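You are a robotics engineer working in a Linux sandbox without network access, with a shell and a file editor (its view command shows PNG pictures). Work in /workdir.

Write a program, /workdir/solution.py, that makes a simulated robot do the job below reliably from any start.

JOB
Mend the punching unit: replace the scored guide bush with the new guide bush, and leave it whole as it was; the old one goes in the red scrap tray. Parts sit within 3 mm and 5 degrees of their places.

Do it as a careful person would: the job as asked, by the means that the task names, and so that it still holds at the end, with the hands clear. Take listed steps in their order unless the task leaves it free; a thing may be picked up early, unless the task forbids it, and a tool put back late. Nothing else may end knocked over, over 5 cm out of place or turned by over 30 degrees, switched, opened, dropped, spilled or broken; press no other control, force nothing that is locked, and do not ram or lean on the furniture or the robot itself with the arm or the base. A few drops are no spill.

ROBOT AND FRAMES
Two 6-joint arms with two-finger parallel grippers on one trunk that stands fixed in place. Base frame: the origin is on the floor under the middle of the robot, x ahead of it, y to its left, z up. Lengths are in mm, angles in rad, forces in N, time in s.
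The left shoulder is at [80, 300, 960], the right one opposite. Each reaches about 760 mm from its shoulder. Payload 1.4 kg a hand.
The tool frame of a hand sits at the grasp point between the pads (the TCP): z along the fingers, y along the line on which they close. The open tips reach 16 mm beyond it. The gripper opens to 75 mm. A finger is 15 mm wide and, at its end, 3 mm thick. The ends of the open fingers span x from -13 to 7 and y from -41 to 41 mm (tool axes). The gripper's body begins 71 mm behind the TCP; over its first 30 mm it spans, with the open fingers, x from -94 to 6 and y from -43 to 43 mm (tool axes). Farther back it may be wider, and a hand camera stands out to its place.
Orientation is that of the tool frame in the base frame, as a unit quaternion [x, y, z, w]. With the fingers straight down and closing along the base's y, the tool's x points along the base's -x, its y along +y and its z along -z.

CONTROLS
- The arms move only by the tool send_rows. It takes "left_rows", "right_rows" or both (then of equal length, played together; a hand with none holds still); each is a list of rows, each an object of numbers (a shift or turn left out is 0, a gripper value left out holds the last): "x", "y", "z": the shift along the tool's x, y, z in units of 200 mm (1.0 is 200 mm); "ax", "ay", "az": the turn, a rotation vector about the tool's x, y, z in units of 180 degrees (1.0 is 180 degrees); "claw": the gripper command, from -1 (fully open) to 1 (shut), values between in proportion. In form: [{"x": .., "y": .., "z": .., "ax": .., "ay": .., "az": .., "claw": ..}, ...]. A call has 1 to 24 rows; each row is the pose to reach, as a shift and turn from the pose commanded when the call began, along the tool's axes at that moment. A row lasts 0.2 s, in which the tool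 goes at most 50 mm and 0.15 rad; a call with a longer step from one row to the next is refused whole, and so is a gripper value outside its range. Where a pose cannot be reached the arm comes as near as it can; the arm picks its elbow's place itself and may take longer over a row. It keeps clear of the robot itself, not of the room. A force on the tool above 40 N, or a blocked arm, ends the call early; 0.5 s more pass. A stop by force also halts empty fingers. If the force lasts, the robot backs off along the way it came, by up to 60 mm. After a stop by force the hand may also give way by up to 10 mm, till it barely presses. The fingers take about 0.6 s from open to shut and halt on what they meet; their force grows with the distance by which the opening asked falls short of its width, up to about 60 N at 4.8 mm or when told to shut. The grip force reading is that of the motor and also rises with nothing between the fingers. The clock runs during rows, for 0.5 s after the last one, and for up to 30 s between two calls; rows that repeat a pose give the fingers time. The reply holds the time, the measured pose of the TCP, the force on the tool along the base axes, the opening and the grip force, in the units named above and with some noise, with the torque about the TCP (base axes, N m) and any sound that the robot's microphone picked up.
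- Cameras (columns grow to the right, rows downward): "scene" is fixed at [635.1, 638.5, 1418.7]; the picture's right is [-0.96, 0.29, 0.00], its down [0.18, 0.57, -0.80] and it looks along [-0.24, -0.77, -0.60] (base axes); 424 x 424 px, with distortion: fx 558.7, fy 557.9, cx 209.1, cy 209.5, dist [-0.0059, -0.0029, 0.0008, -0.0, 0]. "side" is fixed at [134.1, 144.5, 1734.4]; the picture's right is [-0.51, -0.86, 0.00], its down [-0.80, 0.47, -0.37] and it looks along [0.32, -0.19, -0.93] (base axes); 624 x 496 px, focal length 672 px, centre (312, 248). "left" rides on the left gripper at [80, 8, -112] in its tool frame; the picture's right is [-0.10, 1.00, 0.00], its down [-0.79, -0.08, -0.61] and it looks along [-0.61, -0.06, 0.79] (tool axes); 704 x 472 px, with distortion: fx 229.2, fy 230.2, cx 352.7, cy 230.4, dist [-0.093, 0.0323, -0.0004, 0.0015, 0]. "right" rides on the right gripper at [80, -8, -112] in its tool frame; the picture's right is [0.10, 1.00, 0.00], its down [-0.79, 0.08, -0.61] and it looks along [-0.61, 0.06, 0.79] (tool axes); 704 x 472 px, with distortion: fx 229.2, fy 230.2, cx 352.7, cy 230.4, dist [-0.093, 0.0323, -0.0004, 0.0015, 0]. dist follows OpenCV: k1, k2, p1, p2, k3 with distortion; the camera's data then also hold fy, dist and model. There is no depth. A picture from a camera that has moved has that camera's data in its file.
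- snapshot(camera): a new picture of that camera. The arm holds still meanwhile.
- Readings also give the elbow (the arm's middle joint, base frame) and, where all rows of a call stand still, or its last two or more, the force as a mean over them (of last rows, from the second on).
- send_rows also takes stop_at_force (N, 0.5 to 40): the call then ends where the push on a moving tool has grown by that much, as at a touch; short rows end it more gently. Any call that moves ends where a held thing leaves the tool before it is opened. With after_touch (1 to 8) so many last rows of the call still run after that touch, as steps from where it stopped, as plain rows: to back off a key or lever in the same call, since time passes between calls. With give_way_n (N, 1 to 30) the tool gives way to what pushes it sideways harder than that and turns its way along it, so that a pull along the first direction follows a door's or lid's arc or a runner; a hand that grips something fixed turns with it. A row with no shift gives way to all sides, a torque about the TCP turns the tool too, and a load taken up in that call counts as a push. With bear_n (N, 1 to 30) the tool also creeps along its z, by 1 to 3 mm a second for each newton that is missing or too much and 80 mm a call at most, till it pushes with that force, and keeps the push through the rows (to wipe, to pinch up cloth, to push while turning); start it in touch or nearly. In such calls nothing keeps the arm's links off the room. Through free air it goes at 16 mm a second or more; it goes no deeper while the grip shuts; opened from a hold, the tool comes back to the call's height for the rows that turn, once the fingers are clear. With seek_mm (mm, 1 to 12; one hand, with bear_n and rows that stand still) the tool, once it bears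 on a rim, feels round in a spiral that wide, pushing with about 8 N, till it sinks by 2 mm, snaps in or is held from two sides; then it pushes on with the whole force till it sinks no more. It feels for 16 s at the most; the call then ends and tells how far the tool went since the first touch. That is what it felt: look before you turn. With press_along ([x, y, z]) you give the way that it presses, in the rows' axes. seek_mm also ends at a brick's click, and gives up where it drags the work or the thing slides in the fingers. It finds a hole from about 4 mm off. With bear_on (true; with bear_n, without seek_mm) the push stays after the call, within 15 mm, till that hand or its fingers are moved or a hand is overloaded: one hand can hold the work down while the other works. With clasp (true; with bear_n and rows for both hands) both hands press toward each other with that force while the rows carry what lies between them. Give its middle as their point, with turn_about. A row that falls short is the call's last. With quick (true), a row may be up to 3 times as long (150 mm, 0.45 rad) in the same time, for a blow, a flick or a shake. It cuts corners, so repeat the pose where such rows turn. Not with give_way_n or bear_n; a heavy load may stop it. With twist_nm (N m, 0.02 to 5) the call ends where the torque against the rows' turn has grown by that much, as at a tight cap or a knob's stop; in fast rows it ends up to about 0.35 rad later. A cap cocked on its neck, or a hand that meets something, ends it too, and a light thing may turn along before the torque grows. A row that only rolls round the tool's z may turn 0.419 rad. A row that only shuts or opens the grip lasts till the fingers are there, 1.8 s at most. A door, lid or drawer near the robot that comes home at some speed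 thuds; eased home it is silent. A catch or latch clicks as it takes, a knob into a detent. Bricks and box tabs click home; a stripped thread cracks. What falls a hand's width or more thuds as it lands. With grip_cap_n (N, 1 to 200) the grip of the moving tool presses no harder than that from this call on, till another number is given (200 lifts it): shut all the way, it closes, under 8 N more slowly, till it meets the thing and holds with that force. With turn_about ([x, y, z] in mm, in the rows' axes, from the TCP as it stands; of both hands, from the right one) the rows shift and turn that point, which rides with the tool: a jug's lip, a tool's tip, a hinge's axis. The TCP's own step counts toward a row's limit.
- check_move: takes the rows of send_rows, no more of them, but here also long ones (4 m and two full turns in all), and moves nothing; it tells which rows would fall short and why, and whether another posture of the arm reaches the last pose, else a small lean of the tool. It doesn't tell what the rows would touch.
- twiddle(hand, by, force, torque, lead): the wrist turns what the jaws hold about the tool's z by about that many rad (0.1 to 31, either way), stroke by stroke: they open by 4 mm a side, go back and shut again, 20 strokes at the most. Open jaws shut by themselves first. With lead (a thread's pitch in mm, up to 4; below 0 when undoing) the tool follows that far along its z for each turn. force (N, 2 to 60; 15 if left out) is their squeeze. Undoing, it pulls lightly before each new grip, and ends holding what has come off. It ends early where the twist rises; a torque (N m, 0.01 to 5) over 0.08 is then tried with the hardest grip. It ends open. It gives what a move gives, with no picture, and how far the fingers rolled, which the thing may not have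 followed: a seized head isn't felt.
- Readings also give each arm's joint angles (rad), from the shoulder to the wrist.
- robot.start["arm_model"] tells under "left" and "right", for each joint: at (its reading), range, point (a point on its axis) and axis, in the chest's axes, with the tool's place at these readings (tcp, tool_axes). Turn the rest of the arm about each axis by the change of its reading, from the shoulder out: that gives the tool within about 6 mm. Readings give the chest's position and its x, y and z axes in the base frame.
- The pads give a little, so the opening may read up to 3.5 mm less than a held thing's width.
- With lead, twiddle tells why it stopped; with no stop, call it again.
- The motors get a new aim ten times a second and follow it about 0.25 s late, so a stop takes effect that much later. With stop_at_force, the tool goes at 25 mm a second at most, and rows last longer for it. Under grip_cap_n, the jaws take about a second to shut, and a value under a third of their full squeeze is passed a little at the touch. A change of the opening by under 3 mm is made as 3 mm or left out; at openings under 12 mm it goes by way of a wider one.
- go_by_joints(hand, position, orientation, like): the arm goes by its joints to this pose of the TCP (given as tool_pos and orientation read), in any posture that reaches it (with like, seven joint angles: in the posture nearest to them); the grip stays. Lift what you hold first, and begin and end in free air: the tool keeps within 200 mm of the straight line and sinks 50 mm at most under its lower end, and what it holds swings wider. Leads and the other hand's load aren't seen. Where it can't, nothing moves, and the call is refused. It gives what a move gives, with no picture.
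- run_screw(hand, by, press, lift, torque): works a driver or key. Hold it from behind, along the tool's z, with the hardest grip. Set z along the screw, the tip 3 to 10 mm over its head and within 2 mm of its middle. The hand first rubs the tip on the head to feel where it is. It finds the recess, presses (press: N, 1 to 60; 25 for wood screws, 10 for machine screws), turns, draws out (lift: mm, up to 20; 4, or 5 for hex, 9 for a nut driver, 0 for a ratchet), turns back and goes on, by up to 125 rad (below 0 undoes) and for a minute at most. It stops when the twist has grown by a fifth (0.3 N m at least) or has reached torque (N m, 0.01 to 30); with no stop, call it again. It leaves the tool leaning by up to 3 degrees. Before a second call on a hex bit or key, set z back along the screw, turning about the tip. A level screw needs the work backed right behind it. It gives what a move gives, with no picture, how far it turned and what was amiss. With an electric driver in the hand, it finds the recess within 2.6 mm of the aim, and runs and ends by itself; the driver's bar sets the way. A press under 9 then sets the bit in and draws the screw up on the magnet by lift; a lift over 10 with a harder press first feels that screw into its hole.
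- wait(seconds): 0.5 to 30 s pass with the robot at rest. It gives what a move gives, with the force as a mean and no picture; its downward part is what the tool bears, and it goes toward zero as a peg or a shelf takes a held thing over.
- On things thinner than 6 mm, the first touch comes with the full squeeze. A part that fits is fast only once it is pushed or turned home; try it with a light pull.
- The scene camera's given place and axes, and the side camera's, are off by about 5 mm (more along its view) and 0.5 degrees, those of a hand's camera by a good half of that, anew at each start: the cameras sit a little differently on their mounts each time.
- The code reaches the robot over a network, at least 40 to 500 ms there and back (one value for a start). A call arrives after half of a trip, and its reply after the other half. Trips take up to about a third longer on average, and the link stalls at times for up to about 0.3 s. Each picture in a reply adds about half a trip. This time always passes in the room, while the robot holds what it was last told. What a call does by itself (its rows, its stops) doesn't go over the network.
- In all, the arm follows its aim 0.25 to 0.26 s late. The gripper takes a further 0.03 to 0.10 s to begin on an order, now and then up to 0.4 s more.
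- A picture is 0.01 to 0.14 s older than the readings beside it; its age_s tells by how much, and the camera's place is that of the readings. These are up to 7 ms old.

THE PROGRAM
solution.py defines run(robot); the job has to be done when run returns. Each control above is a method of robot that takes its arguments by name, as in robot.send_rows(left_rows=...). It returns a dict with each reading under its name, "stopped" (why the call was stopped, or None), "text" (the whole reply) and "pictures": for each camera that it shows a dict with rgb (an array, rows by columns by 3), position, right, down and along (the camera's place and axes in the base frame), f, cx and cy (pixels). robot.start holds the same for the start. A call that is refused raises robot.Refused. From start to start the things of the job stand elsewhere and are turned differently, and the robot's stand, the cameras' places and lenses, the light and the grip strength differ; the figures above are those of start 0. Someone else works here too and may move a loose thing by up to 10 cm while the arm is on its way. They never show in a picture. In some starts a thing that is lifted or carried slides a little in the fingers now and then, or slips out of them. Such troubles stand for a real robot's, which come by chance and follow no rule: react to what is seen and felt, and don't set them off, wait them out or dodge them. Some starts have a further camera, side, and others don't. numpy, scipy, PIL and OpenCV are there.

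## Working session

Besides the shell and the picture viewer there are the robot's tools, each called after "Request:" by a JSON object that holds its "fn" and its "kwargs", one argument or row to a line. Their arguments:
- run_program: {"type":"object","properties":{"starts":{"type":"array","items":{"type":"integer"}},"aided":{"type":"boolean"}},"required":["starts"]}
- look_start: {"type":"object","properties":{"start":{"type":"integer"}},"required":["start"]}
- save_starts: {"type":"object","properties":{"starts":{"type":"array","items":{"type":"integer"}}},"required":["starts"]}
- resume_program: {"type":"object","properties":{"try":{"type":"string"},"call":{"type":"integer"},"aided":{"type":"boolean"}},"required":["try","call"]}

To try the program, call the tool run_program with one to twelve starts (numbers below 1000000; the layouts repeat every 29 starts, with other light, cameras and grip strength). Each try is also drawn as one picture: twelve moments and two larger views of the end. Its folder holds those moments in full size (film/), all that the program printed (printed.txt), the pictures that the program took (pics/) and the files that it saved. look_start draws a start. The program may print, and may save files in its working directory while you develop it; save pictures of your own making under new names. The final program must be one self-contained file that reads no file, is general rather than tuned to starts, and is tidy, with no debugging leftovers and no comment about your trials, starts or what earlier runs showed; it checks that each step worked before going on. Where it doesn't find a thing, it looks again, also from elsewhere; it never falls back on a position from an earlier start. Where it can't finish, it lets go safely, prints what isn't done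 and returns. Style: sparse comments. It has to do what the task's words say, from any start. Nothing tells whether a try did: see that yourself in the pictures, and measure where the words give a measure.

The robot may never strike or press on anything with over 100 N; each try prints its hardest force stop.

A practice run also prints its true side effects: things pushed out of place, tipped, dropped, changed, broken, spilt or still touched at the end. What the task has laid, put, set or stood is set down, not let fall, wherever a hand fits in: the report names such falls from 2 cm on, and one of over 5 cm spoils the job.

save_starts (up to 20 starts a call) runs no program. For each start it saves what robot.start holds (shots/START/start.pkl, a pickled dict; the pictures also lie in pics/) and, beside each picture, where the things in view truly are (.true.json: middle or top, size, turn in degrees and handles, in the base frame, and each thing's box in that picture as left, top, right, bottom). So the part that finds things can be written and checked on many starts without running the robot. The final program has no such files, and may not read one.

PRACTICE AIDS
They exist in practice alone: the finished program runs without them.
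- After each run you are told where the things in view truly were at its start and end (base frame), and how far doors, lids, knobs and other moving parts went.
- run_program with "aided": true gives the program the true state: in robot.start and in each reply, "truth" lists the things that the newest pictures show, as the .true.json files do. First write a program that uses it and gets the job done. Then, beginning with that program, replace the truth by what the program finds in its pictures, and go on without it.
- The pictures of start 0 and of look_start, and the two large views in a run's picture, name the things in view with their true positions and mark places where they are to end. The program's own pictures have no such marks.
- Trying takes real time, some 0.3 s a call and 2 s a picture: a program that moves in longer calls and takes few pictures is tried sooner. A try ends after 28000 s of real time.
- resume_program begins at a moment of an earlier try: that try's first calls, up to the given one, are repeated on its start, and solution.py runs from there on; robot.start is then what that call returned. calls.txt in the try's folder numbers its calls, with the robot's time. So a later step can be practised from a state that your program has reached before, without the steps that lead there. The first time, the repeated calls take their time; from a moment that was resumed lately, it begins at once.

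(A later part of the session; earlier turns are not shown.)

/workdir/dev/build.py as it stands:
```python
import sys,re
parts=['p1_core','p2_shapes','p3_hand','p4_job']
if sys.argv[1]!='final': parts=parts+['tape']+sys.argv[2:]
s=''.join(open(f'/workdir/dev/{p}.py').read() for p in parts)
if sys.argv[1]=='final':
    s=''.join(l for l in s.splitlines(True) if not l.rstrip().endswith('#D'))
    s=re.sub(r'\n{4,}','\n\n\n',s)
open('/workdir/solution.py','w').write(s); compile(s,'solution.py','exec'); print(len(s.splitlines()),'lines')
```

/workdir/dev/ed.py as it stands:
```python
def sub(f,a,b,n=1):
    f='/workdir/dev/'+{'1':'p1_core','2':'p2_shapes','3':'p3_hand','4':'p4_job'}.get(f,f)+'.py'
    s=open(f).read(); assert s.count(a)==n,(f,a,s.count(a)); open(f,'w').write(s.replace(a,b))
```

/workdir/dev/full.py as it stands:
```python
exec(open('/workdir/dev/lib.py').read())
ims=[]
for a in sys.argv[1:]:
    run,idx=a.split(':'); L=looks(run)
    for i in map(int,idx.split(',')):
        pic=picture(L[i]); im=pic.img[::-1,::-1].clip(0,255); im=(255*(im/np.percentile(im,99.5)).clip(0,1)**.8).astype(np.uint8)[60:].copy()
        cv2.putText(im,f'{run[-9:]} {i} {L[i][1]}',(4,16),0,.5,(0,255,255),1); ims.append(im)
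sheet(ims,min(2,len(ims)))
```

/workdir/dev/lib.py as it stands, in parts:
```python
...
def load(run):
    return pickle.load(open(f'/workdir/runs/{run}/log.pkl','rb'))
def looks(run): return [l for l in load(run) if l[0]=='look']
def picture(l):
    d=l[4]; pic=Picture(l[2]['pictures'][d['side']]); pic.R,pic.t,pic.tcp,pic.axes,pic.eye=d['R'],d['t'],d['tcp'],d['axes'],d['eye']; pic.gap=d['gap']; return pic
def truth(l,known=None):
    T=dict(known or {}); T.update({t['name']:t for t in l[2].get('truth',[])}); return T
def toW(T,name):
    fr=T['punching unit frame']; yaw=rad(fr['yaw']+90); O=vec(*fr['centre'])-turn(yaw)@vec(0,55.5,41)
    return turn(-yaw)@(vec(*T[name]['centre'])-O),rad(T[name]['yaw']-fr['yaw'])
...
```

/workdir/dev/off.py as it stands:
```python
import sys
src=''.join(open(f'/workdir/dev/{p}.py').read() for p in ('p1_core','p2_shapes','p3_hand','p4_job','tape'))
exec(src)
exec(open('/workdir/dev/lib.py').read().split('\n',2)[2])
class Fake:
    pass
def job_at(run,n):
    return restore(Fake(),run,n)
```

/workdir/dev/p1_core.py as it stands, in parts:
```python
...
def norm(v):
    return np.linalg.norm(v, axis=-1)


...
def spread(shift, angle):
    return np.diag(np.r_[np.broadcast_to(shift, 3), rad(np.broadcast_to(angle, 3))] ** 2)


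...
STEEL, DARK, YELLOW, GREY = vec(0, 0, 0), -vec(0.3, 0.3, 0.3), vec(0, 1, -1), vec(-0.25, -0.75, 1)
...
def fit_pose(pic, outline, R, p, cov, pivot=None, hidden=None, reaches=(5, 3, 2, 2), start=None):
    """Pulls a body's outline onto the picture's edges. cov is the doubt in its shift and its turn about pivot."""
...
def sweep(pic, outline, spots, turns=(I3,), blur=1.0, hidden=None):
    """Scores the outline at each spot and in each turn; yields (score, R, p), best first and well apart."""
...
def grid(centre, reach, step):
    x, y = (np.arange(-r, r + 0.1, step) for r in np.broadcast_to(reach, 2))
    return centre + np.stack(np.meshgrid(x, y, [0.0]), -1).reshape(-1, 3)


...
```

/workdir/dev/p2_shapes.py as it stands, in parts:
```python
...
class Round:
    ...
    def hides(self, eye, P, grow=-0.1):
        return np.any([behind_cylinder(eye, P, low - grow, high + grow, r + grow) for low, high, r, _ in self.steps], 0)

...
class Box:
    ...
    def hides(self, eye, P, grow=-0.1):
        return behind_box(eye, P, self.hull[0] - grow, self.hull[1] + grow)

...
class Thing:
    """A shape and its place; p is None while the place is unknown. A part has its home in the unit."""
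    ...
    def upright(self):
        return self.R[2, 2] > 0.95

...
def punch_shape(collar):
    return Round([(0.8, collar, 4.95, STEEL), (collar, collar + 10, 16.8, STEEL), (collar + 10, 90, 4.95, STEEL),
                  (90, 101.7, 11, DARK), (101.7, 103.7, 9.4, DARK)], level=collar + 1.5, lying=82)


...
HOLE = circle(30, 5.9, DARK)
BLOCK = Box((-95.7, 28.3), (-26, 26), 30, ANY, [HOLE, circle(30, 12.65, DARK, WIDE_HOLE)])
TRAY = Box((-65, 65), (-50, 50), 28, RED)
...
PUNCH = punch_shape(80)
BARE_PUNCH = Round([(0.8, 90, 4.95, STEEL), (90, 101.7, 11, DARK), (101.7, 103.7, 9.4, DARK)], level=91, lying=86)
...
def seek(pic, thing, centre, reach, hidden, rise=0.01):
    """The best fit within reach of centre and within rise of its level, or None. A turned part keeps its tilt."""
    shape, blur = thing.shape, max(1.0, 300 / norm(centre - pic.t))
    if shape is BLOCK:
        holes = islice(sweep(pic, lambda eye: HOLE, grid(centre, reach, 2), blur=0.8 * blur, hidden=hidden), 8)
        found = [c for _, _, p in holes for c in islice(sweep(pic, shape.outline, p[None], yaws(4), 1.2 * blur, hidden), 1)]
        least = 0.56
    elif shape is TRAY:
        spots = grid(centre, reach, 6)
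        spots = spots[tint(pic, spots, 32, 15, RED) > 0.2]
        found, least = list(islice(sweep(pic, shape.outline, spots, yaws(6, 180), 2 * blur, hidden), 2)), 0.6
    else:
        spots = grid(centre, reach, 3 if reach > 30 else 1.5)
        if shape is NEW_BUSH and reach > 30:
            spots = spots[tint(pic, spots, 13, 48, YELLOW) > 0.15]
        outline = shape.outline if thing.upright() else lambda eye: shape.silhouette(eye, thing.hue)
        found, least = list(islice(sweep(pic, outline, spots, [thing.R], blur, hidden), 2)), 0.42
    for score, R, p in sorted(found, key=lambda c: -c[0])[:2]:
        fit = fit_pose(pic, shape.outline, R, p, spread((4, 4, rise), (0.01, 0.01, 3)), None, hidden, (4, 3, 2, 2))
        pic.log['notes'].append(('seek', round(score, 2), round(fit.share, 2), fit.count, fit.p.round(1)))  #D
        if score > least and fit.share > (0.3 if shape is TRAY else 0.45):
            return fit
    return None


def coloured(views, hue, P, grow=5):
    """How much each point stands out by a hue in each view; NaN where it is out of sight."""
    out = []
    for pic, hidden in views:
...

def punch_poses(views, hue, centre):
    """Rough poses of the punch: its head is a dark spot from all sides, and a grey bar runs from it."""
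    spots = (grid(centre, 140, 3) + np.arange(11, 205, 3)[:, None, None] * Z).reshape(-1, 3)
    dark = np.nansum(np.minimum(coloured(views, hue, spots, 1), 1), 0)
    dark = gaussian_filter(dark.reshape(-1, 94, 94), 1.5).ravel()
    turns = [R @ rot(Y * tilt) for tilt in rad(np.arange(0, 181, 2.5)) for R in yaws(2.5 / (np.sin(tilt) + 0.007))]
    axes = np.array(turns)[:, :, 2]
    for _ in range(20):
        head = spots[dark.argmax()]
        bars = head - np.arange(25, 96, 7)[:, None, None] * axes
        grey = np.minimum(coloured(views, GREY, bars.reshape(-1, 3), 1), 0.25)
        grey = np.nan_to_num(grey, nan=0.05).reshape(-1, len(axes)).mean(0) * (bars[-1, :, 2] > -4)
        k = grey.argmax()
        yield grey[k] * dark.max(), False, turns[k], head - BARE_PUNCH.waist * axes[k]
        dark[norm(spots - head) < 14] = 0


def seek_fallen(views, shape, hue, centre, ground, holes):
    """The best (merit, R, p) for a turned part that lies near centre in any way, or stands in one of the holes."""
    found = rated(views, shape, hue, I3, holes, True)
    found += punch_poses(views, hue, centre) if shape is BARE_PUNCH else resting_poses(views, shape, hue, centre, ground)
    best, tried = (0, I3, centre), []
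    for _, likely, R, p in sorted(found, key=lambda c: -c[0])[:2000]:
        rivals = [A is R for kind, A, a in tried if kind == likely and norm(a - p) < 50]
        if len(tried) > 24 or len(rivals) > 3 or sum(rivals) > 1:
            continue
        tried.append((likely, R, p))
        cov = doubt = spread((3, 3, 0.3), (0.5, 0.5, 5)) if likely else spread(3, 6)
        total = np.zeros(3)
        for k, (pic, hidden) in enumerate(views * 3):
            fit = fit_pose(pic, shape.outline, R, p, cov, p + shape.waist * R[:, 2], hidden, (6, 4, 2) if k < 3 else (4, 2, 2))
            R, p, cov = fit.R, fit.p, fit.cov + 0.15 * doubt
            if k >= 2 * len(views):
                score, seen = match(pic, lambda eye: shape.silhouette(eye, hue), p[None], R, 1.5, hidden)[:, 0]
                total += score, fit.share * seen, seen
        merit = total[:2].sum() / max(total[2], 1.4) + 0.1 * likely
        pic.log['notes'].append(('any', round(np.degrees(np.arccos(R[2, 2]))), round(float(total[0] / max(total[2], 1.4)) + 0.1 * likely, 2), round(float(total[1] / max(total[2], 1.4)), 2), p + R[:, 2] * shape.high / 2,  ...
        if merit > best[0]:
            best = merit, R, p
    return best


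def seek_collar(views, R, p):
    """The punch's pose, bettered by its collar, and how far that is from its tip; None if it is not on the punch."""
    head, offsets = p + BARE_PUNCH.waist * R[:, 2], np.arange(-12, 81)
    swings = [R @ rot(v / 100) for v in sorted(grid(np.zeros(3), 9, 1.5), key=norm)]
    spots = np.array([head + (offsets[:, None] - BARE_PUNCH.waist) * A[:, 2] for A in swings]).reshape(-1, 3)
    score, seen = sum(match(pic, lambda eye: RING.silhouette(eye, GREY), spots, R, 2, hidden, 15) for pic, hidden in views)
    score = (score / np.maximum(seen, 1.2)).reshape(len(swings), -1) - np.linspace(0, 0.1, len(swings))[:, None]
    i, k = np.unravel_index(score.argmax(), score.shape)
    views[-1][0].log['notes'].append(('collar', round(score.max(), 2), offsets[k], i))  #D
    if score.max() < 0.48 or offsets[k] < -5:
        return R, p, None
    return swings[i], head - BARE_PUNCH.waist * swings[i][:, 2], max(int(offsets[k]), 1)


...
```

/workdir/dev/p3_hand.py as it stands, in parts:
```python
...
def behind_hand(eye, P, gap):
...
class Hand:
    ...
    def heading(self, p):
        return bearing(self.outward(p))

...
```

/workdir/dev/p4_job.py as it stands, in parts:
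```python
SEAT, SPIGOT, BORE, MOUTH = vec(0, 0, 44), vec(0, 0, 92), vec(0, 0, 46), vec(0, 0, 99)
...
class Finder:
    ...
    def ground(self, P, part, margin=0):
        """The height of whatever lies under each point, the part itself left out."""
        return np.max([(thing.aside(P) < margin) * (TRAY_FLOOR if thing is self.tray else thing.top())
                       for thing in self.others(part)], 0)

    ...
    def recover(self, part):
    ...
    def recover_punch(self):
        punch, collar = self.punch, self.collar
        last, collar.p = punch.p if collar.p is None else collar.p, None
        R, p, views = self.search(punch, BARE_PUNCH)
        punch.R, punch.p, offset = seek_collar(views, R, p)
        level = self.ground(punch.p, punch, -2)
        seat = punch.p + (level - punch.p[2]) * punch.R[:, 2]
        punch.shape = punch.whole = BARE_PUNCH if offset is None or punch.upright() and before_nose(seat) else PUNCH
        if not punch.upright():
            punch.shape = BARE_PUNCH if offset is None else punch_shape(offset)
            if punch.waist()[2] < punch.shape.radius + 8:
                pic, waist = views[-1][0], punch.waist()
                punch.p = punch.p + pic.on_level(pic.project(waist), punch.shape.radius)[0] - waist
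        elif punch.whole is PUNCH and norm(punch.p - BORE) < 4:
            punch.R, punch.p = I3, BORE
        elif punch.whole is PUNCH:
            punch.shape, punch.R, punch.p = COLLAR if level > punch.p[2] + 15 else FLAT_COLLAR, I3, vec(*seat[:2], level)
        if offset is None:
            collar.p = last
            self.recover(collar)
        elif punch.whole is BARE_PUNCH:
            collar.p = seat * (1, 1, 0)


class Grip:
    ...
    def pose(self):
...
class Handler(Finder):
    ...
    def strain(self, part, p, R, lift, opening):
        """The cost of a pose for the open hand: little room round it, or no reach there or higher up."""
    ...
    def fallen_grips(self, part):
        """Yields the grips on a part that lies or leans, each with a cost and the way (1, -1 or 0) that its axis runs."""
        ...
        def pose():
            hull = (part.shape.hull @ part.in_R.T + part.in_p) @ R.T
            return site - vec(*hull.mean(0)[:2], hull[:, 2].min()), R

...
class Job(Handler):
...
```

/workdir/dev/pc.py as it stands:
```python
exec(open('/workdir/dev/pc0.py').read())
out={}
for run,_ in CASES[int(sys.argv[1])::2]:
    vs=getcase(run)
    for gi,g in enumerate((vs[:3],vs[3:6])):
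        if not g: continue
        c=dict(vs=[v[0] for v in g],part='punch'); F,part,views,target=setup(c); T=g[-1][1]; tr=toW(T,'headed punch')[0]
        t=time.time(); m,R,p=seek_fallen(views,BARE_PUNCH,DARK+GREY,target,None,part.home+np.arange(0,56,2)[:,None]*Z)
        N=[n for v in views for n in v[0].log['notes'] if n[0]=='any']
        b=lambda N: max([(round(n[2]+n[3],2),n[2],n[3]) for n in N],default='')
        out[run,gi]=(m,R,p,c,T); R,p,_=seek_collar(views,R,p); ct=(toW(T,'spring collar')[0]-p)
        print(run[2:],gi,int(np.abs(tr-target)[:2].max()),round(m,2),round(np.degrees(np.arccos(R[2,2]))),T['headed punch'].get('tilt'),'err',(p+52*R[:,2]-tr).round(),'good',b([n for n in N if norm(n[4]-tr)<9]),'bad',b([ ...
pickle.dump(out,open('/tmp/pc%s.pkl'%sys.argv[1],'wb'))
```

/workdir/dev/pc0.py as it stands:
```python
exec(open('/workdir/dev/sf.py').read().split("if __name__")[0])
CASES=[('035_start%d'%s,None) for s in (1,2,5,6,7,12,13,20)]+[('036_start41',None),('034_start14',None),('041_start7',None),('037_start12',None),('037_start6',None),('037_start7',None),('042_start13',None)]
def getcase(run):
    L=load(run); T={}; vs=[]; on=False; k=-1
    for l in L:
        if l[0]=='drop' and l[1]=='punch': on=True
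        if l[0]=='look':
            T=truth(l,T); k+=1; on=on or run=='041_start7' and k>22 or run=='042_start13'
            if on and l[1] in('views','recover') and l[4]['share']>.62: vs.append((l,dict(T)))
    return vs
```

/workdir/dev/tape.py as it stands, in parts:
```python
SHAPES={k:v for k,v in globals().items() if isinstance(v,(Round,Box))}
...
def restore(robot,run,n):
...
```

```bash
cd /workdir; cat > /tmp/e.py <<'E'
exec(open('/workdir/dev/ed.py').read())
sub('2','''    score = (score / np.maximum(seen, 1.2)).reshape''','''    score = (score / np.maximum(seen, 1.2) * (spots[:, 2] > -4)).reshape''')
sub('4','''            collar.p = last
            self.recover(collar)
''','''            tip, punch.p, collar.p = punch.p, None, last
            self.recover(collar)
            punch.p = tip
''')
E
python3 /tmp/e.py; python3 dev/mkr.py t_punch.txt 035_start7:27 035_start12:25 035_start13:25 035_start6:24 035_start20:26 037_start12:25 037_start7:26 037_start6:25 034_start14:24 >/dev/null
```

```text
(no output)
```

Request:
{"fn": "resume_program", "kwargs": {
  "try": "035_start13",
  "call": 25,
  "aided": true
}}

```text
start 13: the program ran to its end; ended at 257 s after 87 calls; force stops 0; side effects: pu collar is still touched; picture: runs/043_start13/film.png
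truly, at the start (base frame, mm): guide bush middle [460.0, -297.0, 767.0], turned 131.0 degrees; stripper spring middle [483.0, -122.0, 849.0], turned -90.0 degrees; spring collar middle [483.0, -122.0, 871.0], turned -90.0 degrees; headed punch middle [483.0, -122.0, 838.0], turned -90.0 degrees; scored guide bush middle [483.0, -122.0, 811.0], turned -90.0 degrees; red scrap tray top [473.0, 100.0, 744.0], turned -90.0 degrees; tool block middle [463.0, -215.0, 755.0], turned -90.0 degrees; punching unit frame middle [483.0, -66.0, 781.0], turned -90.0 degrees; scrap tray middle [473.0, 100.0, 754.0], turned -90.0 degrees; green plug gauge middle [449.0, 253.0, 773.0], turned -90.0 degrees; blue plug gauge middle [425.0, 297.0, 773.0], turned -90.0 degrees; red plug gauge middle [497.0, 253.0, 773.0], turned -90.0 degrees; leaflet middle [660.0, -195.0, 873.0], turned -85.0 degrees; white plug gauge middle [473.0, 297.0, 773.0], turned -90.0 degrees; gauge block middle [473.0, 275.0, 751.0], turned -90.0 degrees; yellow plug gauge middle [521.0, 297.0, 773.0], turned -90.0 degrees
truly, at the end (base frame, mm): guide bush middle [460.0, -297.0, 767.0], turned 131.0 degrees; stripper spring middle [483.0, -122.0, 849.0], turned -90.0 degrees; spring collar middle [361.0, -241.0, 1025.0], turned -51.0 degrees; headed punch middle [344.0, -245.0, 997.0], turned -85.0 degrees; scored guide bush middle [483.0, -122.0, 811.0], turned -90.0 degrees; red scrap tray top [473.0, 100.0, 744.0], turned -90.0 degrees; tool block middle [463.0, -217.0, 755.0], turned -90.0 degrees; blue plug gauge middle [425.0, 297.0, 773.0], turned -90.0 degrees; green plug gauge middle [449.0, 253.0, 773.0], turned -90.0 degrees; white plug gauge middle [473.0, 297.0, 773.0], turned -90.0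 degrees; punching unit frame middle [483.0, -66.0, 781.0], turned -90.0 degrees; red plug gauge middle [497.0, 253.0, 773.0], turned -90.0 degrees; gauge block middle [473.0, 275.0, 751.0], turned -90.0 degrees; yellow plug gauge middle [521.0, 297.0, 773.0], turned -90.0 degrees; leaflet middle [660.0, -195.0, 873.0], turned -85.0 degrees; stamped bracket middle [417.0, 470.0, 751.0], turned -90.0 degrees
Trouble the tool block was lost from sight
```

```bash
cd /workdir; python3 dev/sum.py runs/043*; python3 dev/show.py 043_start13 | cut -c1-210 | tail -32; python3 dev/full.py 043_start13:20,21,22,23
```

```text
== 043_start13 Trouble the tool block was lost from sight | 
  2 any 9 0.56 0.8 other 38 0.33 0.35
  found punch (8 -42 50) t10 err (2 2 -2) T 11
2 c10 views 0.81/103 tcp(12.8 -97.6 259.3) g55.1 any 1 0.2 0.21 (-6.1 -9.8 151.4) 0|any 1 0.17 0.22 (0.2 -8.6 149.1) 0|any 9 0.56 0.8 (7.9 -41.4 49.6) 0|any 41 0.14 0.24 (101.7 -132.5 46.3) 0|any 97 0.22 0.29 (
   found punch (1.2 -49.1 -1.3) (0.1 0.1 1.0) 95.85
   plan punch (25.8 80.1 34.0)
3 c12 grasp 0.81/92 tcp(5.7 -44.1 152.5) g43.9 seek 0.6 0.88 159 (0.6 -49.0 -1.3)
4 c14 close_in 0.86/61 tcp(6.8 -43.0 120.8) g43.9 seek 0.63 0.77 141 (0.7 -47.9 -1.3)
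5 c21 close_in 0.83/52 tcp(9.5 -41.7 105.5) g43.9 seek 0.6 0.79 143 (0.7 -46.8 -1.3)
   miss punch 0 (1.4 -0.7 -0.1)
6 c23 grasp 0.91/64 tcp(9.0 -41.2 104.9) g21.1 
7 c25 rejoin 0.90/65 tcp(6.1 -54.3 105.6) g21.1 part(7.5 -46.0 -0.9) tilt(0.2 0.7) err(6.8 6.5 79.1) T0 
8 c27 rejoin 0.93/52 tcp(-12.5 -58.0 109.1) g21.1 part(-10.6 -48.7 2.7) tilt(-0.2 0.1) err(5.2 3.0 82.7) T0 
9 c29 rejoin 0.78/115 tcp(-30.8 -60.7 109.7) g21.1 part(-28.9 -50.4 3.4) tilt(-0.1 -0.4) err(4.9 1.5 83.4) T0 
10 c31 rejoin 0.86/146 tcp(-52.7 -58.9 109.4) g21.1 part(-51.5 -49.4 3.0) tilt(0.3 0.0) err(5.9 2.2 83.0) T0 
11 c33 rejoin 0.90/171 tcp(-55.5 -59.5 109.6) g21.1 part(-55.1 -50.1 3.1) tilt(0.7 0.1) err(6.9 1.5 83.1) T0 
12 c35 rejoin 0.90/180 tcp(-56.0 -43.2 108.6) g21.1 part(-55.2 -34.5 2.1) tilt(0.5 0.5) err(6.5 2.7 82.1) T0 
13 c37 rejoin 0.82/182 tcp(-58.1 -27.1 107.9) g21.1 part(-56.9 -18.2 1.4) tilt(0.3 0.4) err(6.6 2.9 81.4) T0 
14 c41 release 0.85/213 tcp(-62.0 -25.0 106.5) g21.1 part(-62.3 -16.5 0.1) tilt(1.1 0.6) err(7.3 2.8 80.0) T0 
   plan punch (28.3 -3.1 48.0)
15 c46 grasp 0.84/211 tcp(-69.0 -22.1 153.6) g55.1 seek 0.72 0.72 53 (-68.1 -17.2 -0.0)
16 c49 close_in 0.87/118 tcp(-74.1 -18.6 32.7) g55.1 seek 0.55 0.85 114 (-66.3 -17.2 0.0)
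17 c55 close_in 0.95/100 tcp(-77.6 -16.5 18.8) g55.1 seek 0.45 0.78 105 (-66.1 -17.7 0.0)
   miss punch 0 (2.3 -0.6 -0.9)
18 c57 close_in 0.84/110 tcp(-77.0 -16.8 30.3) g55.1 seek 0.56 0.82 110 (-66.2 -16.6 0.0)
19 c63 close_in 0.92/104 tcp(-75.2 -18.0 20.0) g55.1 seek 0.45 0.82 110 (-65.9 -17.6 0.0)
   miss punch 1 (0.1 0.9 -2.1)
20 c65 grasp 0.91/105 tcp(-74.7 -17.6 20.7) g33.0 
21 c70 lift 0.97/221 tcp(-79.4 -17.5 110.5) g33.0 part(-71.6 -18.9 9.8) tilt(0.6 0.6) err(2.3 0.4 -1.2) T1 held 0.75 201 (0.7 -0.7 0.2) (-0.2 0.9 -0.0)
22 c73 bring 0.62/134 tcp(-4.3 -88.5 144.5) g33.0 part(2.2 -87.5 43.8) tilt(1.7 -1.0) err(-0.2 -2.5 0.7) T1 held 0.71 190 (-0.7 0.0 0.3) (-0.3 0.6 0.0)|seek 0.31 0.35 50 (10.6 -95.3 -0.0)|seek 0.21 0.23 36 (27.
23 c76 find 0.91/298 tcp(-117.6 -118.9 296.5) g33.0 part(-161.1 -129.8 206.4) tilt(29.2 6.9) err(7.2 -1.2 -4.2) T32 seek 0.61 0.59 95 (15.3 -90.6 -0.0)
24 c78 bring 0.93/170 tcp(3.6 -90.6 143.4) g33.0 part(11.6 -93.6 43.1) tilt(0.5 1.1) err(1.4 0.6 -0.9) T2 held 0.72 191 (-0.4 0.0 0.2) (-0.3 0.4 -0.0)|seek 0.32 0.52 41 (13.3 -93.7 -0.0)|seek 0.2 0.22 35 (21.7 
25 c81 find 0.88/288 tcp(-118.3 -119.5 300.7) g33.0 part(-164.2 -130.9 212.1) tilt(30.3 7.2) err(5.8 -0.7 -3.6) T33 seek 0.73 0.63 98 (15.0 -91.1 -0.0)
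26 c83 bring 0.94/175 tcp(2.9 -90.0 142.8) g33.0 part(10.5 -93.6 42.7) tilt(0.5 1.5) err(1.3 0.1 -0.4) T2 held 0.75 201 (-0.5 0.1 0.1) (-0.3 0.4 -0.0)|seek 0.3 0.42 31 (13.4 -93.8 -0.0)|seek 0.17 0.2 32 (21.4 -
27 c86 find 0.88/289 tcp(-115.6 -118.9 298.7) g33.0 part(-161.1 -129.8 210.0) tilt(29.9 6.9) err(5.3 -0.1 -3.2) T32 seek 0.69 0.56 88 (14.9 -90.9 -0.0)
```

View /tmp/v.png

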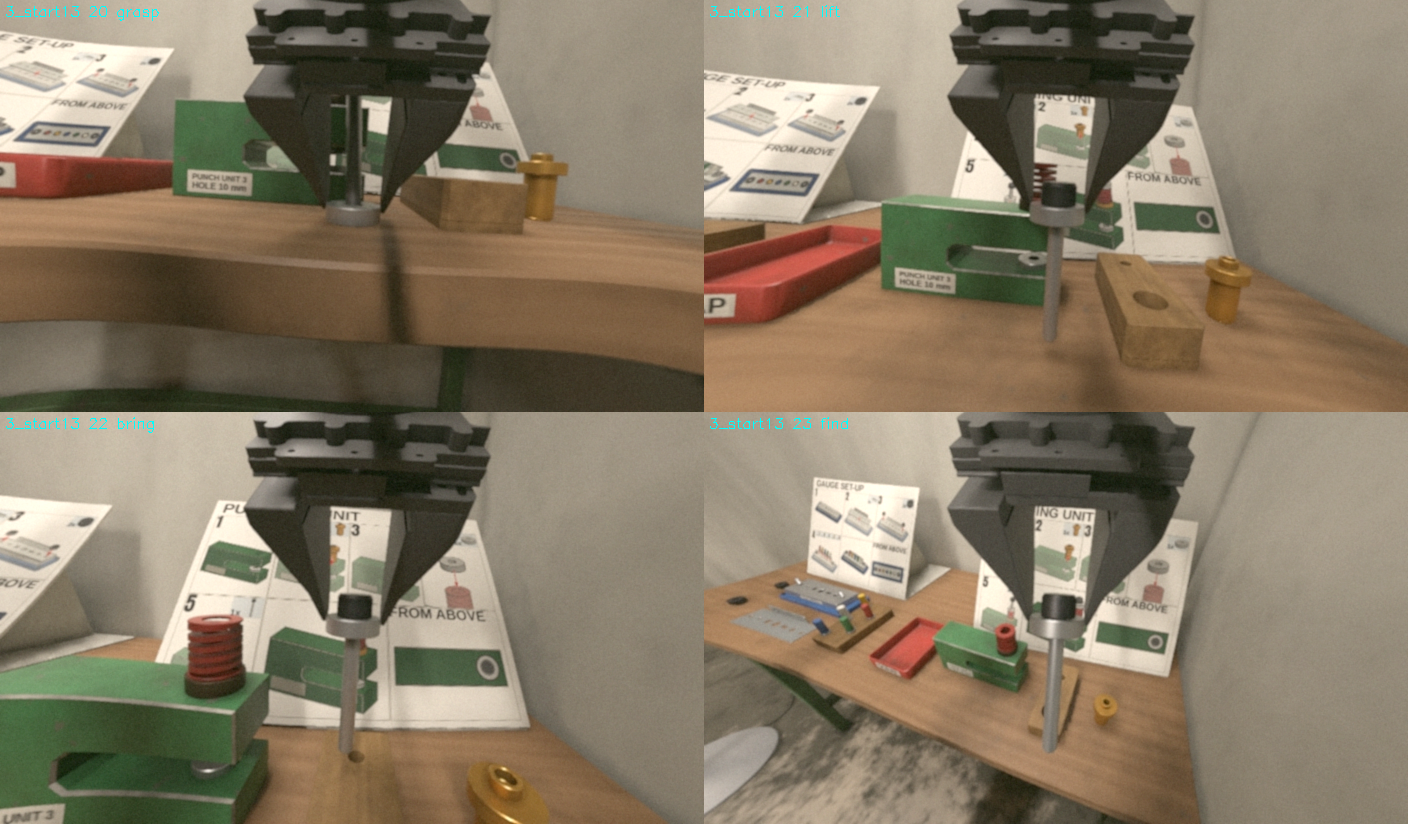

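```bash
cd /workdir; cat > /tmp/e.py <<'E'
exec(open('/workdir/dev/ed.py').read())
sub('2','''        holes = islice(sweep(pic, lambda eye: HOLE, grid(centre, reach, 2), blur=0.8 * blur, hidden=hidden), 8)
''','''        holes = list(islice(sweep(pic, lambda eye: HOLE, grid(centre, reach, 2), blur=0.8 * blur, hidden=hidden), 8))
''')
sub('2','''            return fit
    return None


def coloured''','''            return fit
    if shape is BLOCK and reach < 30 and holes and holes[0][0] > 0.7:
        return fit_pose(pic, lambda eye: HOLE, thing.R, holes[0][2], spread((3, 3, rise), 0.01), None, hidden, (3, 2, 2))
    return None


def coloured''')
E
python3 /tmp/e.py
cat > /tmp/t.py <<'E'
exec(open('/workdir/dev/lib.py').read())
L=looks('043_start13')
for k in (22,24,26):
    l=L[k]; pic=picture(l); pic.log={'notes':[]}; d=l[4]
    b=Thing('b',BLOCK); b.R,b.p=d['things']['tool block']; pu=Thing('p',PUNCH); pu.R,pu.p=d['things']['punch']
    hid=lambda P: pu.hides(pic.t,P)
    print([(round(s,2),p) for s,_,p in islice(sweep(pic,lambda e:HOLE,grid(b.p,15,2),blur=0.8*max(1,300/norm(b.p-pic.t)),hidden=hid),2)], seek(pic,b,b.p,15,hid).p, toW(truth(l,truth(L[0])),'tool block')[0])
E
python3 /tmp/t.py; python3 dev/mkr.py t_punch.txt 035_start7:27 035_start12:25 035_start13:25 035_start6:24 035_start20:26 037_start12:25 037_start7:26 037_start6:25 034_start14:24 >/dev/null
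```

```text
[(np.float64(0.86), array([  9.8, -94.2,  -0. ])), (np.float64(0.3), array([ 27.8, -78.2,  -0. ]))] [ 10.5 -95.3  -0. ] [-20.  -95.5  15. ]
[(np.float64(0.94), array([ 12.3, -93.6,  -0. ])), (np.float64(0.2), array([  30.3, -103.6,   -0. ]))] [ 13.4 -93.7  -0. ] [-20.  -95.5  15. ]
[(np.float64(0.93), array([ 14. , -94.1,  -0. ])), (np.float64(0.15), array([ 26. , -76.1,  -0. ]))] [ 13.4 -93.7  -0. ] [-20.  -95.5  15. ]
```

Request:
{"fn": "resume_program", "kwargs": {
  "try": "035_start12",
  "call": 25,
  "aided": true
}}

```text
start 12: the program ran to its end; ended at 271 s after 108 calls; force stops 0; side effects: none; picture: runs/044_start12/film.png
truly, at the start (base frame, mm): guide bush middle [442.0, -291.0, 767.0], turned -108.0 degrees; stripper spring middle [483.0, -122.0, 849.0], turned -90.0 degrees; spring collar middle [483.0, -122.0, 871.0], turned -90.0 degrees; headed punch middle [483.0, -122.0, 838.0], turned -90.0 degrees; scored guide bush middle [483.0, -122.0, 811.0], turned -90.0 degrees; red scrap tray top [473.0, 100.0, 744.0], turned -90.0 degrees; blue plug gauge middle [425.0, 297.0, 773.0], turned -90.0 degrees; green plug gauge middle [449.0, 253.0, 773.0], turned -90.0 degrees; white plug gauge middle [473.0, 297.0, 773.0], turned -90.0 degrees; red plug gauge middle [497.0, 253.0, 773.0], turned -90.0 degrees; tool block middle [463.0, -215.0, 755.0], turned -90.0 degrees; gauge block middle [473.0, 275.0, 751.0], turned -90.0 degrees; yellow plug gauge middle [521.0, 297.0, 773.0], turned -90.0 degrees; stamped bracket middle [417.0, 470.0, 751.0], turned -90.0 degrees; punching unit frame middle [483.0, -66.0, 781.0], turned -90.0 degrees; scrap tray middle [473.0, 100.0, 754.0], turned -90.0 degrees
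truly, at the end (base frame, mm): guide bush middle [442.0, -291.0, 767.0], turned -108.0 degrees; stripper spring middle [483.0, -122.0, 849.0], turned -90.0 degrees; spring collar middle [495.0, -221.0, 775.0], turned 88.0 degrees; headed punch middle [495.0, -221.0, 798.0], turned -57.0 degrees; scored guide bush middle [483.0, -122.0, 811.0], turned -90.0 degrees; red scrap tray top [473.0, 100.0, 744.0], turned -90.0 degrees; tool block middle [461.0, -220.0, 755.0], turned -90.0 degrees; leaflet middle [681.0, -161.0, 873.0], turned -87.0 degrees; punching unit frame middle [483.0, -67.0, 781.0], turned -90.0 degrees; blue plug gauge middle [425.0, 297.0, 773.0], turned -90.0 degrees; green plug gauge middle [449.0, 253.0, 773.0], turned -90.0 degrees; white plug gauge middle [473.0, 297.0, 773.0], turned -90.0 degrees; red plug gauge middle [497.0, 253.0, 773.0], turned -90.0 degrees; gauge block middle [473.0, 275.0, 751.0], turned -90.0 degrees; yellow plug gauge middle [521.0, 297.0, 773.0], turned -90.0 degrees; stamped bracket middle [417.0, 470.0, 751.0], turned -90.0 degrees
OK
```

```bash
cd /workdir; mkdir -p dev/old/ctx11a; cp dev/p[1-4]_*.py dev/old/ctx11a/; python3 dev/sum.py runs/044*
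```

```text
== 044_start12 OK | 
  2 any 14 0.43 0.81 other 70 0.56 0.46
  found punch (11 -40 50) t15 err (1 -0 -1) T 14
 29 c100 the punch has not stayed in its place
  32 any 1 0.9 0.85 other 67 0.28 0.35
  found punch (12 -97 2) t0 err (-0 2 -56) T 0
```

Request:
{"fn": "resume_program", "kwargs": {
  "try": "034_start14",
  "call": 24,
  "aided": true
}}

```text
start 14: the program ran to its end; ended at 156 s after 33 calls; force stops 0; side effects: none; picture: runs/045_start14/film.png
truly, at the start (base frame, mm): guide bush middle [469.0, -313.0, 767.0], turned -11.0 degrees; stripper spring middle [483.0, -122.0, 849.0], turned -90.0 degrees; spring collar middle [483.0, -122.0, 871.0], turned -90.0 degrees; headed punch middle [483.0, -122.0, 838.0], turned -90.0 degrees; scored guide bush middle [483.0, -122.0, 811.0], turned -90.0 degrees; red scrap tray top [473.0, 100.0, 744.0], turned -90.0 degrees; tool block middle [463.0, -215.0, 755.0], turned -90.0 degrees; punching unit frame middle [483.0, -66.0, 781.0], turned -90.0 degrees; scrap tray middle [473.0, 100.0, 754.0], turned -90.0 degrees; green plug gauge middle [449.0, 253.0, 773.0], turned -90.0 degrees; blue plug gauge middle [425.0, 297.0, 773.0], turned -90.0 degrees; red plug gauge middle [497.0, 253.0, 773.0], turned -90.0 degrees; white plug gauge middle [473.0, 297.0, 773.0], turned -90.0 degrees; gauge block middle [473.0, 275.0, 751.0], turned -90.0 degrees; yellow plug gauge middle [521.0, 297.0, 773.0], turned -90.0 degrees
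truly, at the end (base frame, mm): guide bush middle [469.0, -313.0, 767.0], turned -11.0 degrees; stripper spring middle [483.0, -122.0, 849.0], turned -90.0 degrees; spring collar middle [488.0, -171.0, 745.0], turned 94.0 degrees; headed punch middle [520.0, -349.0, 748.0], turned -178.0 degrees; scored guide bush middle [483.0, -122.0, 811.0], turned -90.0 degrees; red scrap tray top [473.0, 100.0, 744.0], turned -90.0 degrees; tool block middle [463.0, -216.0, 755.0], turned -90.0 degrees; blue plug gauge middle [425.0, 297.0, 773.0], turned -90.0 degrees; green plug gauge middle [449.0, 253.0, 773.0], turned -90.0 degrees; white plug gauge middle [473.0, 297.0, 773.0], turned -90.0 degrees; punching unit frame middle [483.0, -66.0, 781.0], turned -90.0 degrees; red plug gauge middle [497.0, 253.0, 773.0], turned -90.0 degrees; gauge block middle [473.0, 275.0, 751.0], turned -90.0 degrees; yellow plug gauge middle [521.0, 297.0, 773.0], turned -90.0 degrees; leaflet middle [696.0, -123.0, 873.0], turned -92.0 degrees; stamped bracket middle [417.0, 470.0, 751.0], turned -90.0 degrees
Trouble the punch lies where it can't be gripped
```

```bash
cd /workdir; python3 dev/sum.py runs/045*; cat > /tmp/t.py <<'E'
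exec(open('/workdir/dev/off.py').read())
start,calls,states=pickle.load(open('/workdir/runs/045_start14/tape.pkl','rb'))
F=Fake(); job=restore(F,'045_start14',len(states)-1) if 0 else None
s0=pickle.load(open('/workdir/runs/034_start14/tape.pkl','rb'))[0]
F.start=s0; job=Job(F)
things,hands,k=pickle.loads(states[-1])
for t,d in zip(job.things,things): w=d.pop('whole',None); t.whole=SHAPES[w] if w else t.whole; t.__dict__.update(d); t.shape=SHAPES[d['shape']] if isinstance(d['shape'],str) else punch_shape(d['shape'])
for h,d in zip(job.hands,hands): h.mount.__dict__.update(d.pop('mount')); h.__dict__.update(d); h.held=None
job.hand=job.hands[k]; part=job.punch
print(part.p,part.R[:,2],job.collar.p,job.new.p,np.degrees(job.hand.heading(part.p)))
for g,c,way in job.fallen_grips(part):
    print(way,round(np.degrees(g.pitch)),round(np.degrees(g.heading-job.hand.heading(part.p))),round(job.strain(part,*g.pose(),30,g.opening)),end=' | ')
E
python3 /tmp/t.py; python3 dev/full.py 045_start14:3,4
```

```text
== 045_start14 Trouble the punch lies where it can't be gripped | 
  2 unplaced views 0.59
  3 any 85 0.91 0.66 other 53 0.73 0.49
  6 any 1 1.04 0.88 other 1 0.4 0.36
  found collar (5 -46 5) t0 err (-0 3 0) T 180
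  found punch (36 -224 7) t85 err (-1 4 -1) T 86
  turn 94 at 96 sw/pitch 103 -27 -> (5 -46 0) 75 58
  7 unplaced grasp 0.00
 7 c23 the punch is not where it was
  9 unplaced views 0.00
  11 any 68 0.82 0.49 other 93 0.53 0.43
  found punch (-30 -79 32) t66 err (-67 149 24) T 86
[  4.6 -46.   11.1] [-0.7 -0.6  0.4] None [ -13.4 -187.3   -0. ] 18.475320589989586
1 -45 -155 1000 | 1 -39 -155 1000 | 1 -33 -155 1000 | 1 -27 -155 1000 | 1 -21 -155 1000 | 1 -15 -155 1000 | 1 -9 -155 1000 | 1 -3 -155 1000 | 1 3 -155 1000 | 1 9 -155 1000 | 1 15 -155 1000 | 1 21 -155 1000 | 1 27 -155 1000 | 1 33 -155 1000 | 1 39 -155 1000 | 1 45 -155 1000 | 1 51 -155 1000 | 1 57 -155 1000 | 1 63 -155 1000 | -1 -45 25 1000 | -1 -39 25 1000 | -1 -33 25 1000 | -1 -27 25 1000 | -1 -21 25 1000 | -1 -15 25 1000 | -1 -9 25 895 | -1 -3 25 944 | -1 3 25 739 | -1 9 25 602 | -1 15 25 564 | -1 21 25 595 | -1 27 25 626 | -1 33 25 656 | -1 39 25 656 | -1 45 25 643 | -1 51 25 628 | -1 57 25 612 | -1 63 25 625 | 
```

View /tmp/v.png

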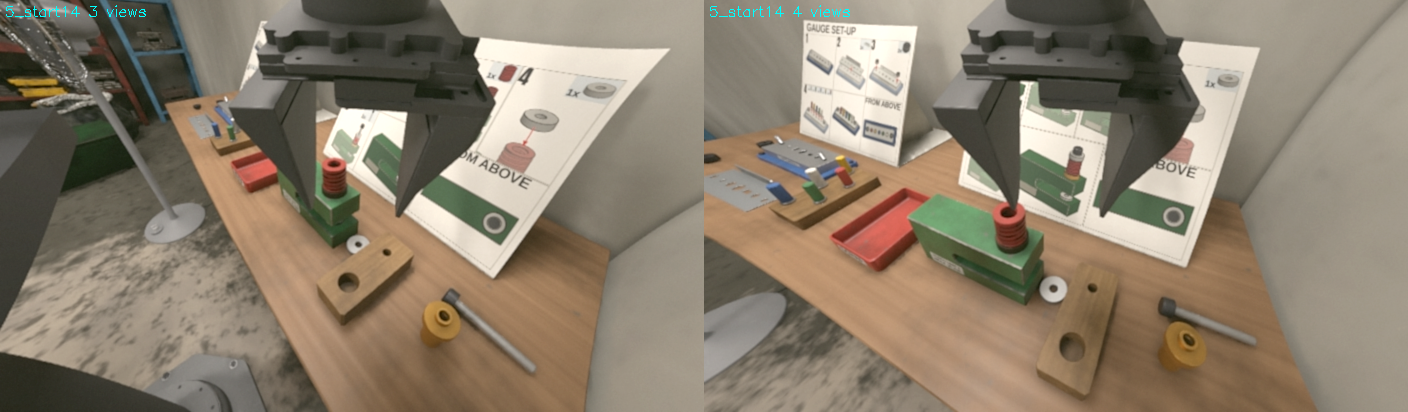

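```bash
cd /workdir; python3 dev/show.py 045_start14 7 12 | cut -c1-330; python3 dev/full.py 045_start14:7,8,10,11
```

```text
7 c23 grasp 0.00/0 tcp(37.5 -176.5 96.1) g37.8 seek 0.64 0.44 84 (43.1 -270.3 -7.6)|seek 0.34 0.35 74 (47.1 -290.9 -0.5)|seek 0.64 0.35 65 (41.9 -270.4 2.2)|seek 0.34 0.33 69 (47.0 -291.0 2.2)
   astray the punch is not where it was
8 c26 views 0.97/310 tcp(-9.9 -183.9 195.9) g37.8 
9 c28 views 0.00/0 tcp(11.4 -146.9 189.5) g37.8 
10 c30 views 0.65/175 tcp(10.5 -209.0 188.6) g37.8 
11 c32 views 0.94/298 tcp(-60.9 -226.5 191.3) g37.8 any 93 0.53 0.43 (35.6 -221.9 3.4) 0|any 81 0.14 0.38 (23.4 -168.4 15.2) 0|any 77 0.19 0.38 (32.2 -165.0 2.7) 0|any 68 0.82 0.49 (-25.0 -64.6 20.8) 0|any 56 0.2 0.29 (20.7 -162.1 11.7) 0|any 72 0.07 0.26 (28.6 -170.7 -1.6) 0|any 35 0.48 0.43 (-0.8 -55.2 36.3) 0|any 135 0.2 0.25
   found punch (4.6 -46.0 11.1) (-0.7 -0.6 0.4) 14.0
```

View /tmp/v.png

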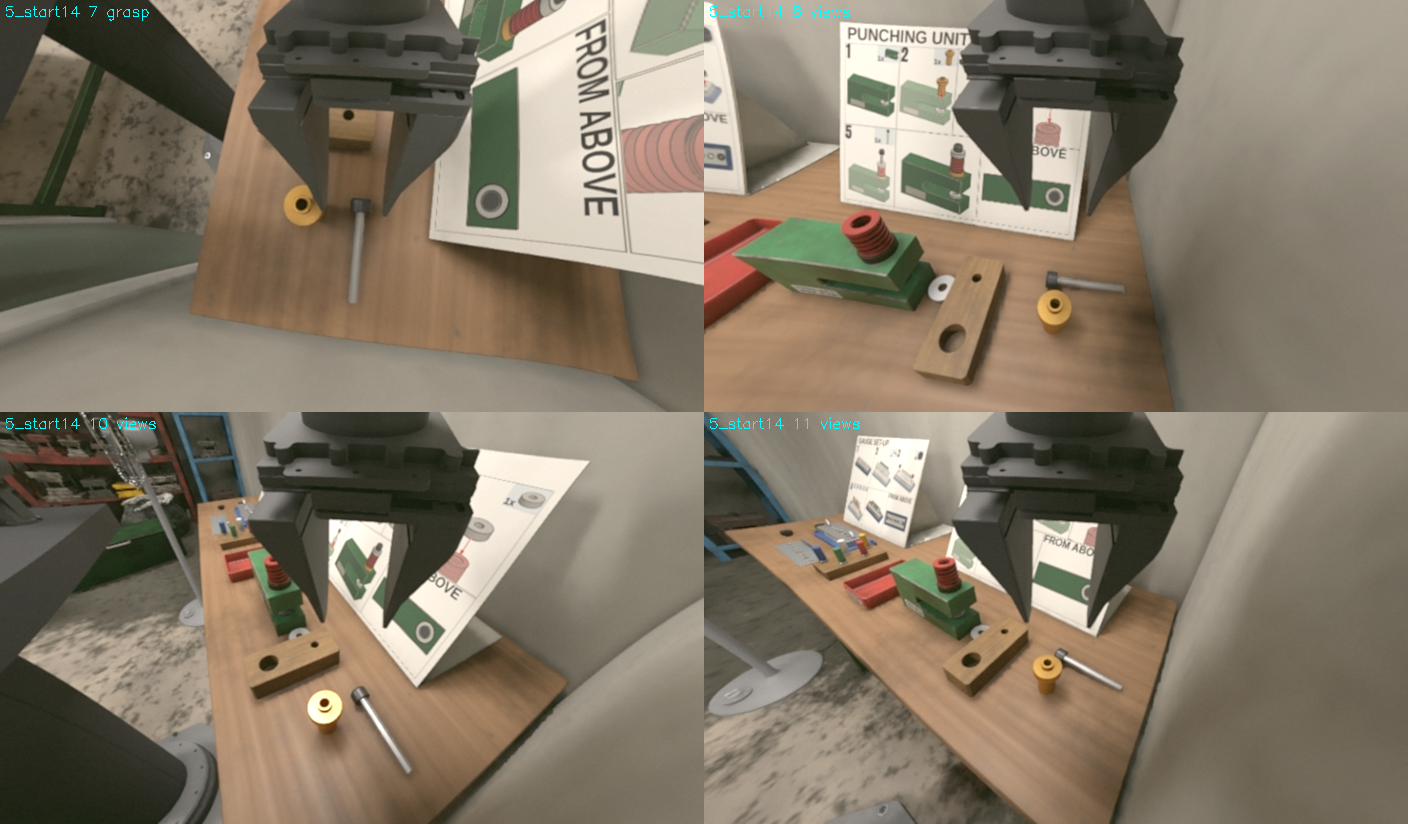

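```bash
cd /workdir; cat > /tmp/e.py <<'E'
exec(open('/workdir/dev/ed.py').read())
sub('2','def punch_poses(views, hue, centre):','def punch_poses(views, hue, centre, ground):')
sub('2','''94, 94), 1.5).ravel()
''','''94, 94), 1.5).ravel() * (spots[:, 2] > ground(spots) + 6)
''')
sub('2','punch_poses(views, hue, centre) if','punch_poses(views, hue, centre, ground) if')
sub('2','''        fit = fit_pose(pic, shape.outline, R, p, spread((4, 4, rise), (0.01, 0.01, 3)), None, hidden, (4, 3, 2, 2))
''','''        pivot = p if thing.upright() else p + shape.waist * R[:, 2]
        fit = fit_pose(pic, shape.outline, R, p, spread((4, 4, rise), (0.01, 0.01, 3)), pivot, hidden, (4, 3, 2, 2))
''')
sub('2','''fit.share > (0.3 if shape is TRAY else 0.45):''','''fit.share > (0.3 if shape is TRAY or score > 0.6 and not thing.upright() else 0.45):''')
E
python3 /tmp/e.py; sed -i 's/target,None,part.home/target,lambda P:F.ground(P,part,-2),part.home/' dev/pc.py
cat > /tmp/t.py <<'E'
exec(open('/workdir/dev/lib.py').read())
L=looks('045_start14')
l=L[7]; pic=picture(l); pic.log={'notes':[]}; d=l[4]
pu=Thing('p',BARE_PUNCH,BORE if 0 else None,DARK+GREY); pu.R,pu.p=d['things']['punch']
hid=lambda P: behind_hand(pic.eye,(P-pic.tcp)@pic.axes,pic.gap)
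for rise in (5,0.01):
    f=seek(pic,pu,pu.p,15,hid,rise); print(pic.log['notes'][-1], f and f.p-pu.p, f and np.degrees(f.x[3:]))
E
python3 /tmp/t.py;  python3 dev/mkr.py t_punch.txt 035_start7:27 035_start12:25 035_start13:25 035_start6:24 035_start20:26 037_start12:25 037_start7:26 037_start6:25 034_start14:24 >/dev/null
```

```text
('seek', np.float64(0.64), np.float64(0.44), 84, array([  43.1, -270.3,   -7.6])) [ 5.7  5.3 -9.8] [ 0.   0.  -0.6]
('seek', np.float64(0.64), np.float64(0.36), 67, array([  41.8, -270.4,    2.2])) [ 4.4  5.1 -0. ] [ 0.   0.  -1.4]
```

Request:
{"fn": "resume_program", "kwargs": {
  "try": "034_start14",
  "call": 24,
  "aided": true
}}

```text
start 14: the program ran to its end; ended at 388 s after 286 calls; force stops 0; side effects: pu holder is still touched; picture: runs/046_start14/film.png
truly, at the start (base frame, mm): guide bush middle [469.0, -313.0, 767.0], turned -11.0 degrees; stripper spring middle [483.0, -122.0, 849.0], turned -90.0 degrees; spring collar middle [483.0, -122.0, 871.0], turned -90.0 degrees; headed punch middle [483.0, -122.0, 838.0], turned -90.0 degrees; scored guide bush middle [483.0, -122.0, 811.0], turned -90.0 degrees; red scrap tray top [473.0, 100.0, 744.0], turned -90.0 degrees; tool block middle [463.0, -215.0, 755.0], turned -90.0 degrees; punching unit frame middle [483.0, -66.0, 781.0], turned -90.0 degrees; scrap tray middle [473.0, 100.0, 754.0], turned -90.0 degrees; green plug gauge middle [449.0, 253.0, 773.0], turned -90.0 degrees; blue plug gauge middle [425.0, 297.0, 773.0], turned -90.0 degrees; red plug gauge middle [497.0, 253.0, 773.0], turned -90.0 degrees; white plug gauge middle [473.0, 297.0, 773.0], turned -90.0 degrees; gauge block middle [473.0, 275.0, 751.0],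 turned -90.0 degrees; yellow plug gauge middle [521.0, 297.0, 773.0], turned -90.0 degrees
truly, at the end (base frame, mm): guide bush middle [467.0, -315.0, 767.0], turned -16.0 degrees; stripper spring middle [483.0, -122.0, 849.0], turned -90.0 degrees; spring collar middle [487.0, -168.0, 745.0], turned 93.0 degrees; headed punch middle [517.0, -350.0, 748.0], turned -177.0 degrees; scored guide bush middle [483.0, -122.0, 811.0], turned -90.0 degrees; red scrap tray top [473.0, 100.0, 744.0], turned -90.0 degrees; tool block middle [461.0, -212.0, 755.0], turned -88.0 degrees; punching unit frame middle [483.0, -66.0, 781.0], turned -90.0 degrees; leaflet middle [696.0, -123.0, 873.0], turned -92.0 degrees; blue plug gauge middle [425.0, 297.0, 773.0], turned -90.0 degrees; green plug gauge middle [449.0, 253.0, 773.0], turned -90.0 degrees; white plug gauge middle [473.0, 297.0, 773.0], turned -90.0 degrees; red plug gauge middle [497.0, 253.0, 773.0], turned -90.0 degrees; gauge block middle [473.0, 275.0, 751.0], turned -90.0 degrees; yellow plug gauge middle [521.0, 297.0, 773.0], turned -90.0 degrees; stamped bracket middle [417.0, 470.0, 751.0], turned -90.0 degrees
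Trouble the punch could not be put in its place
```

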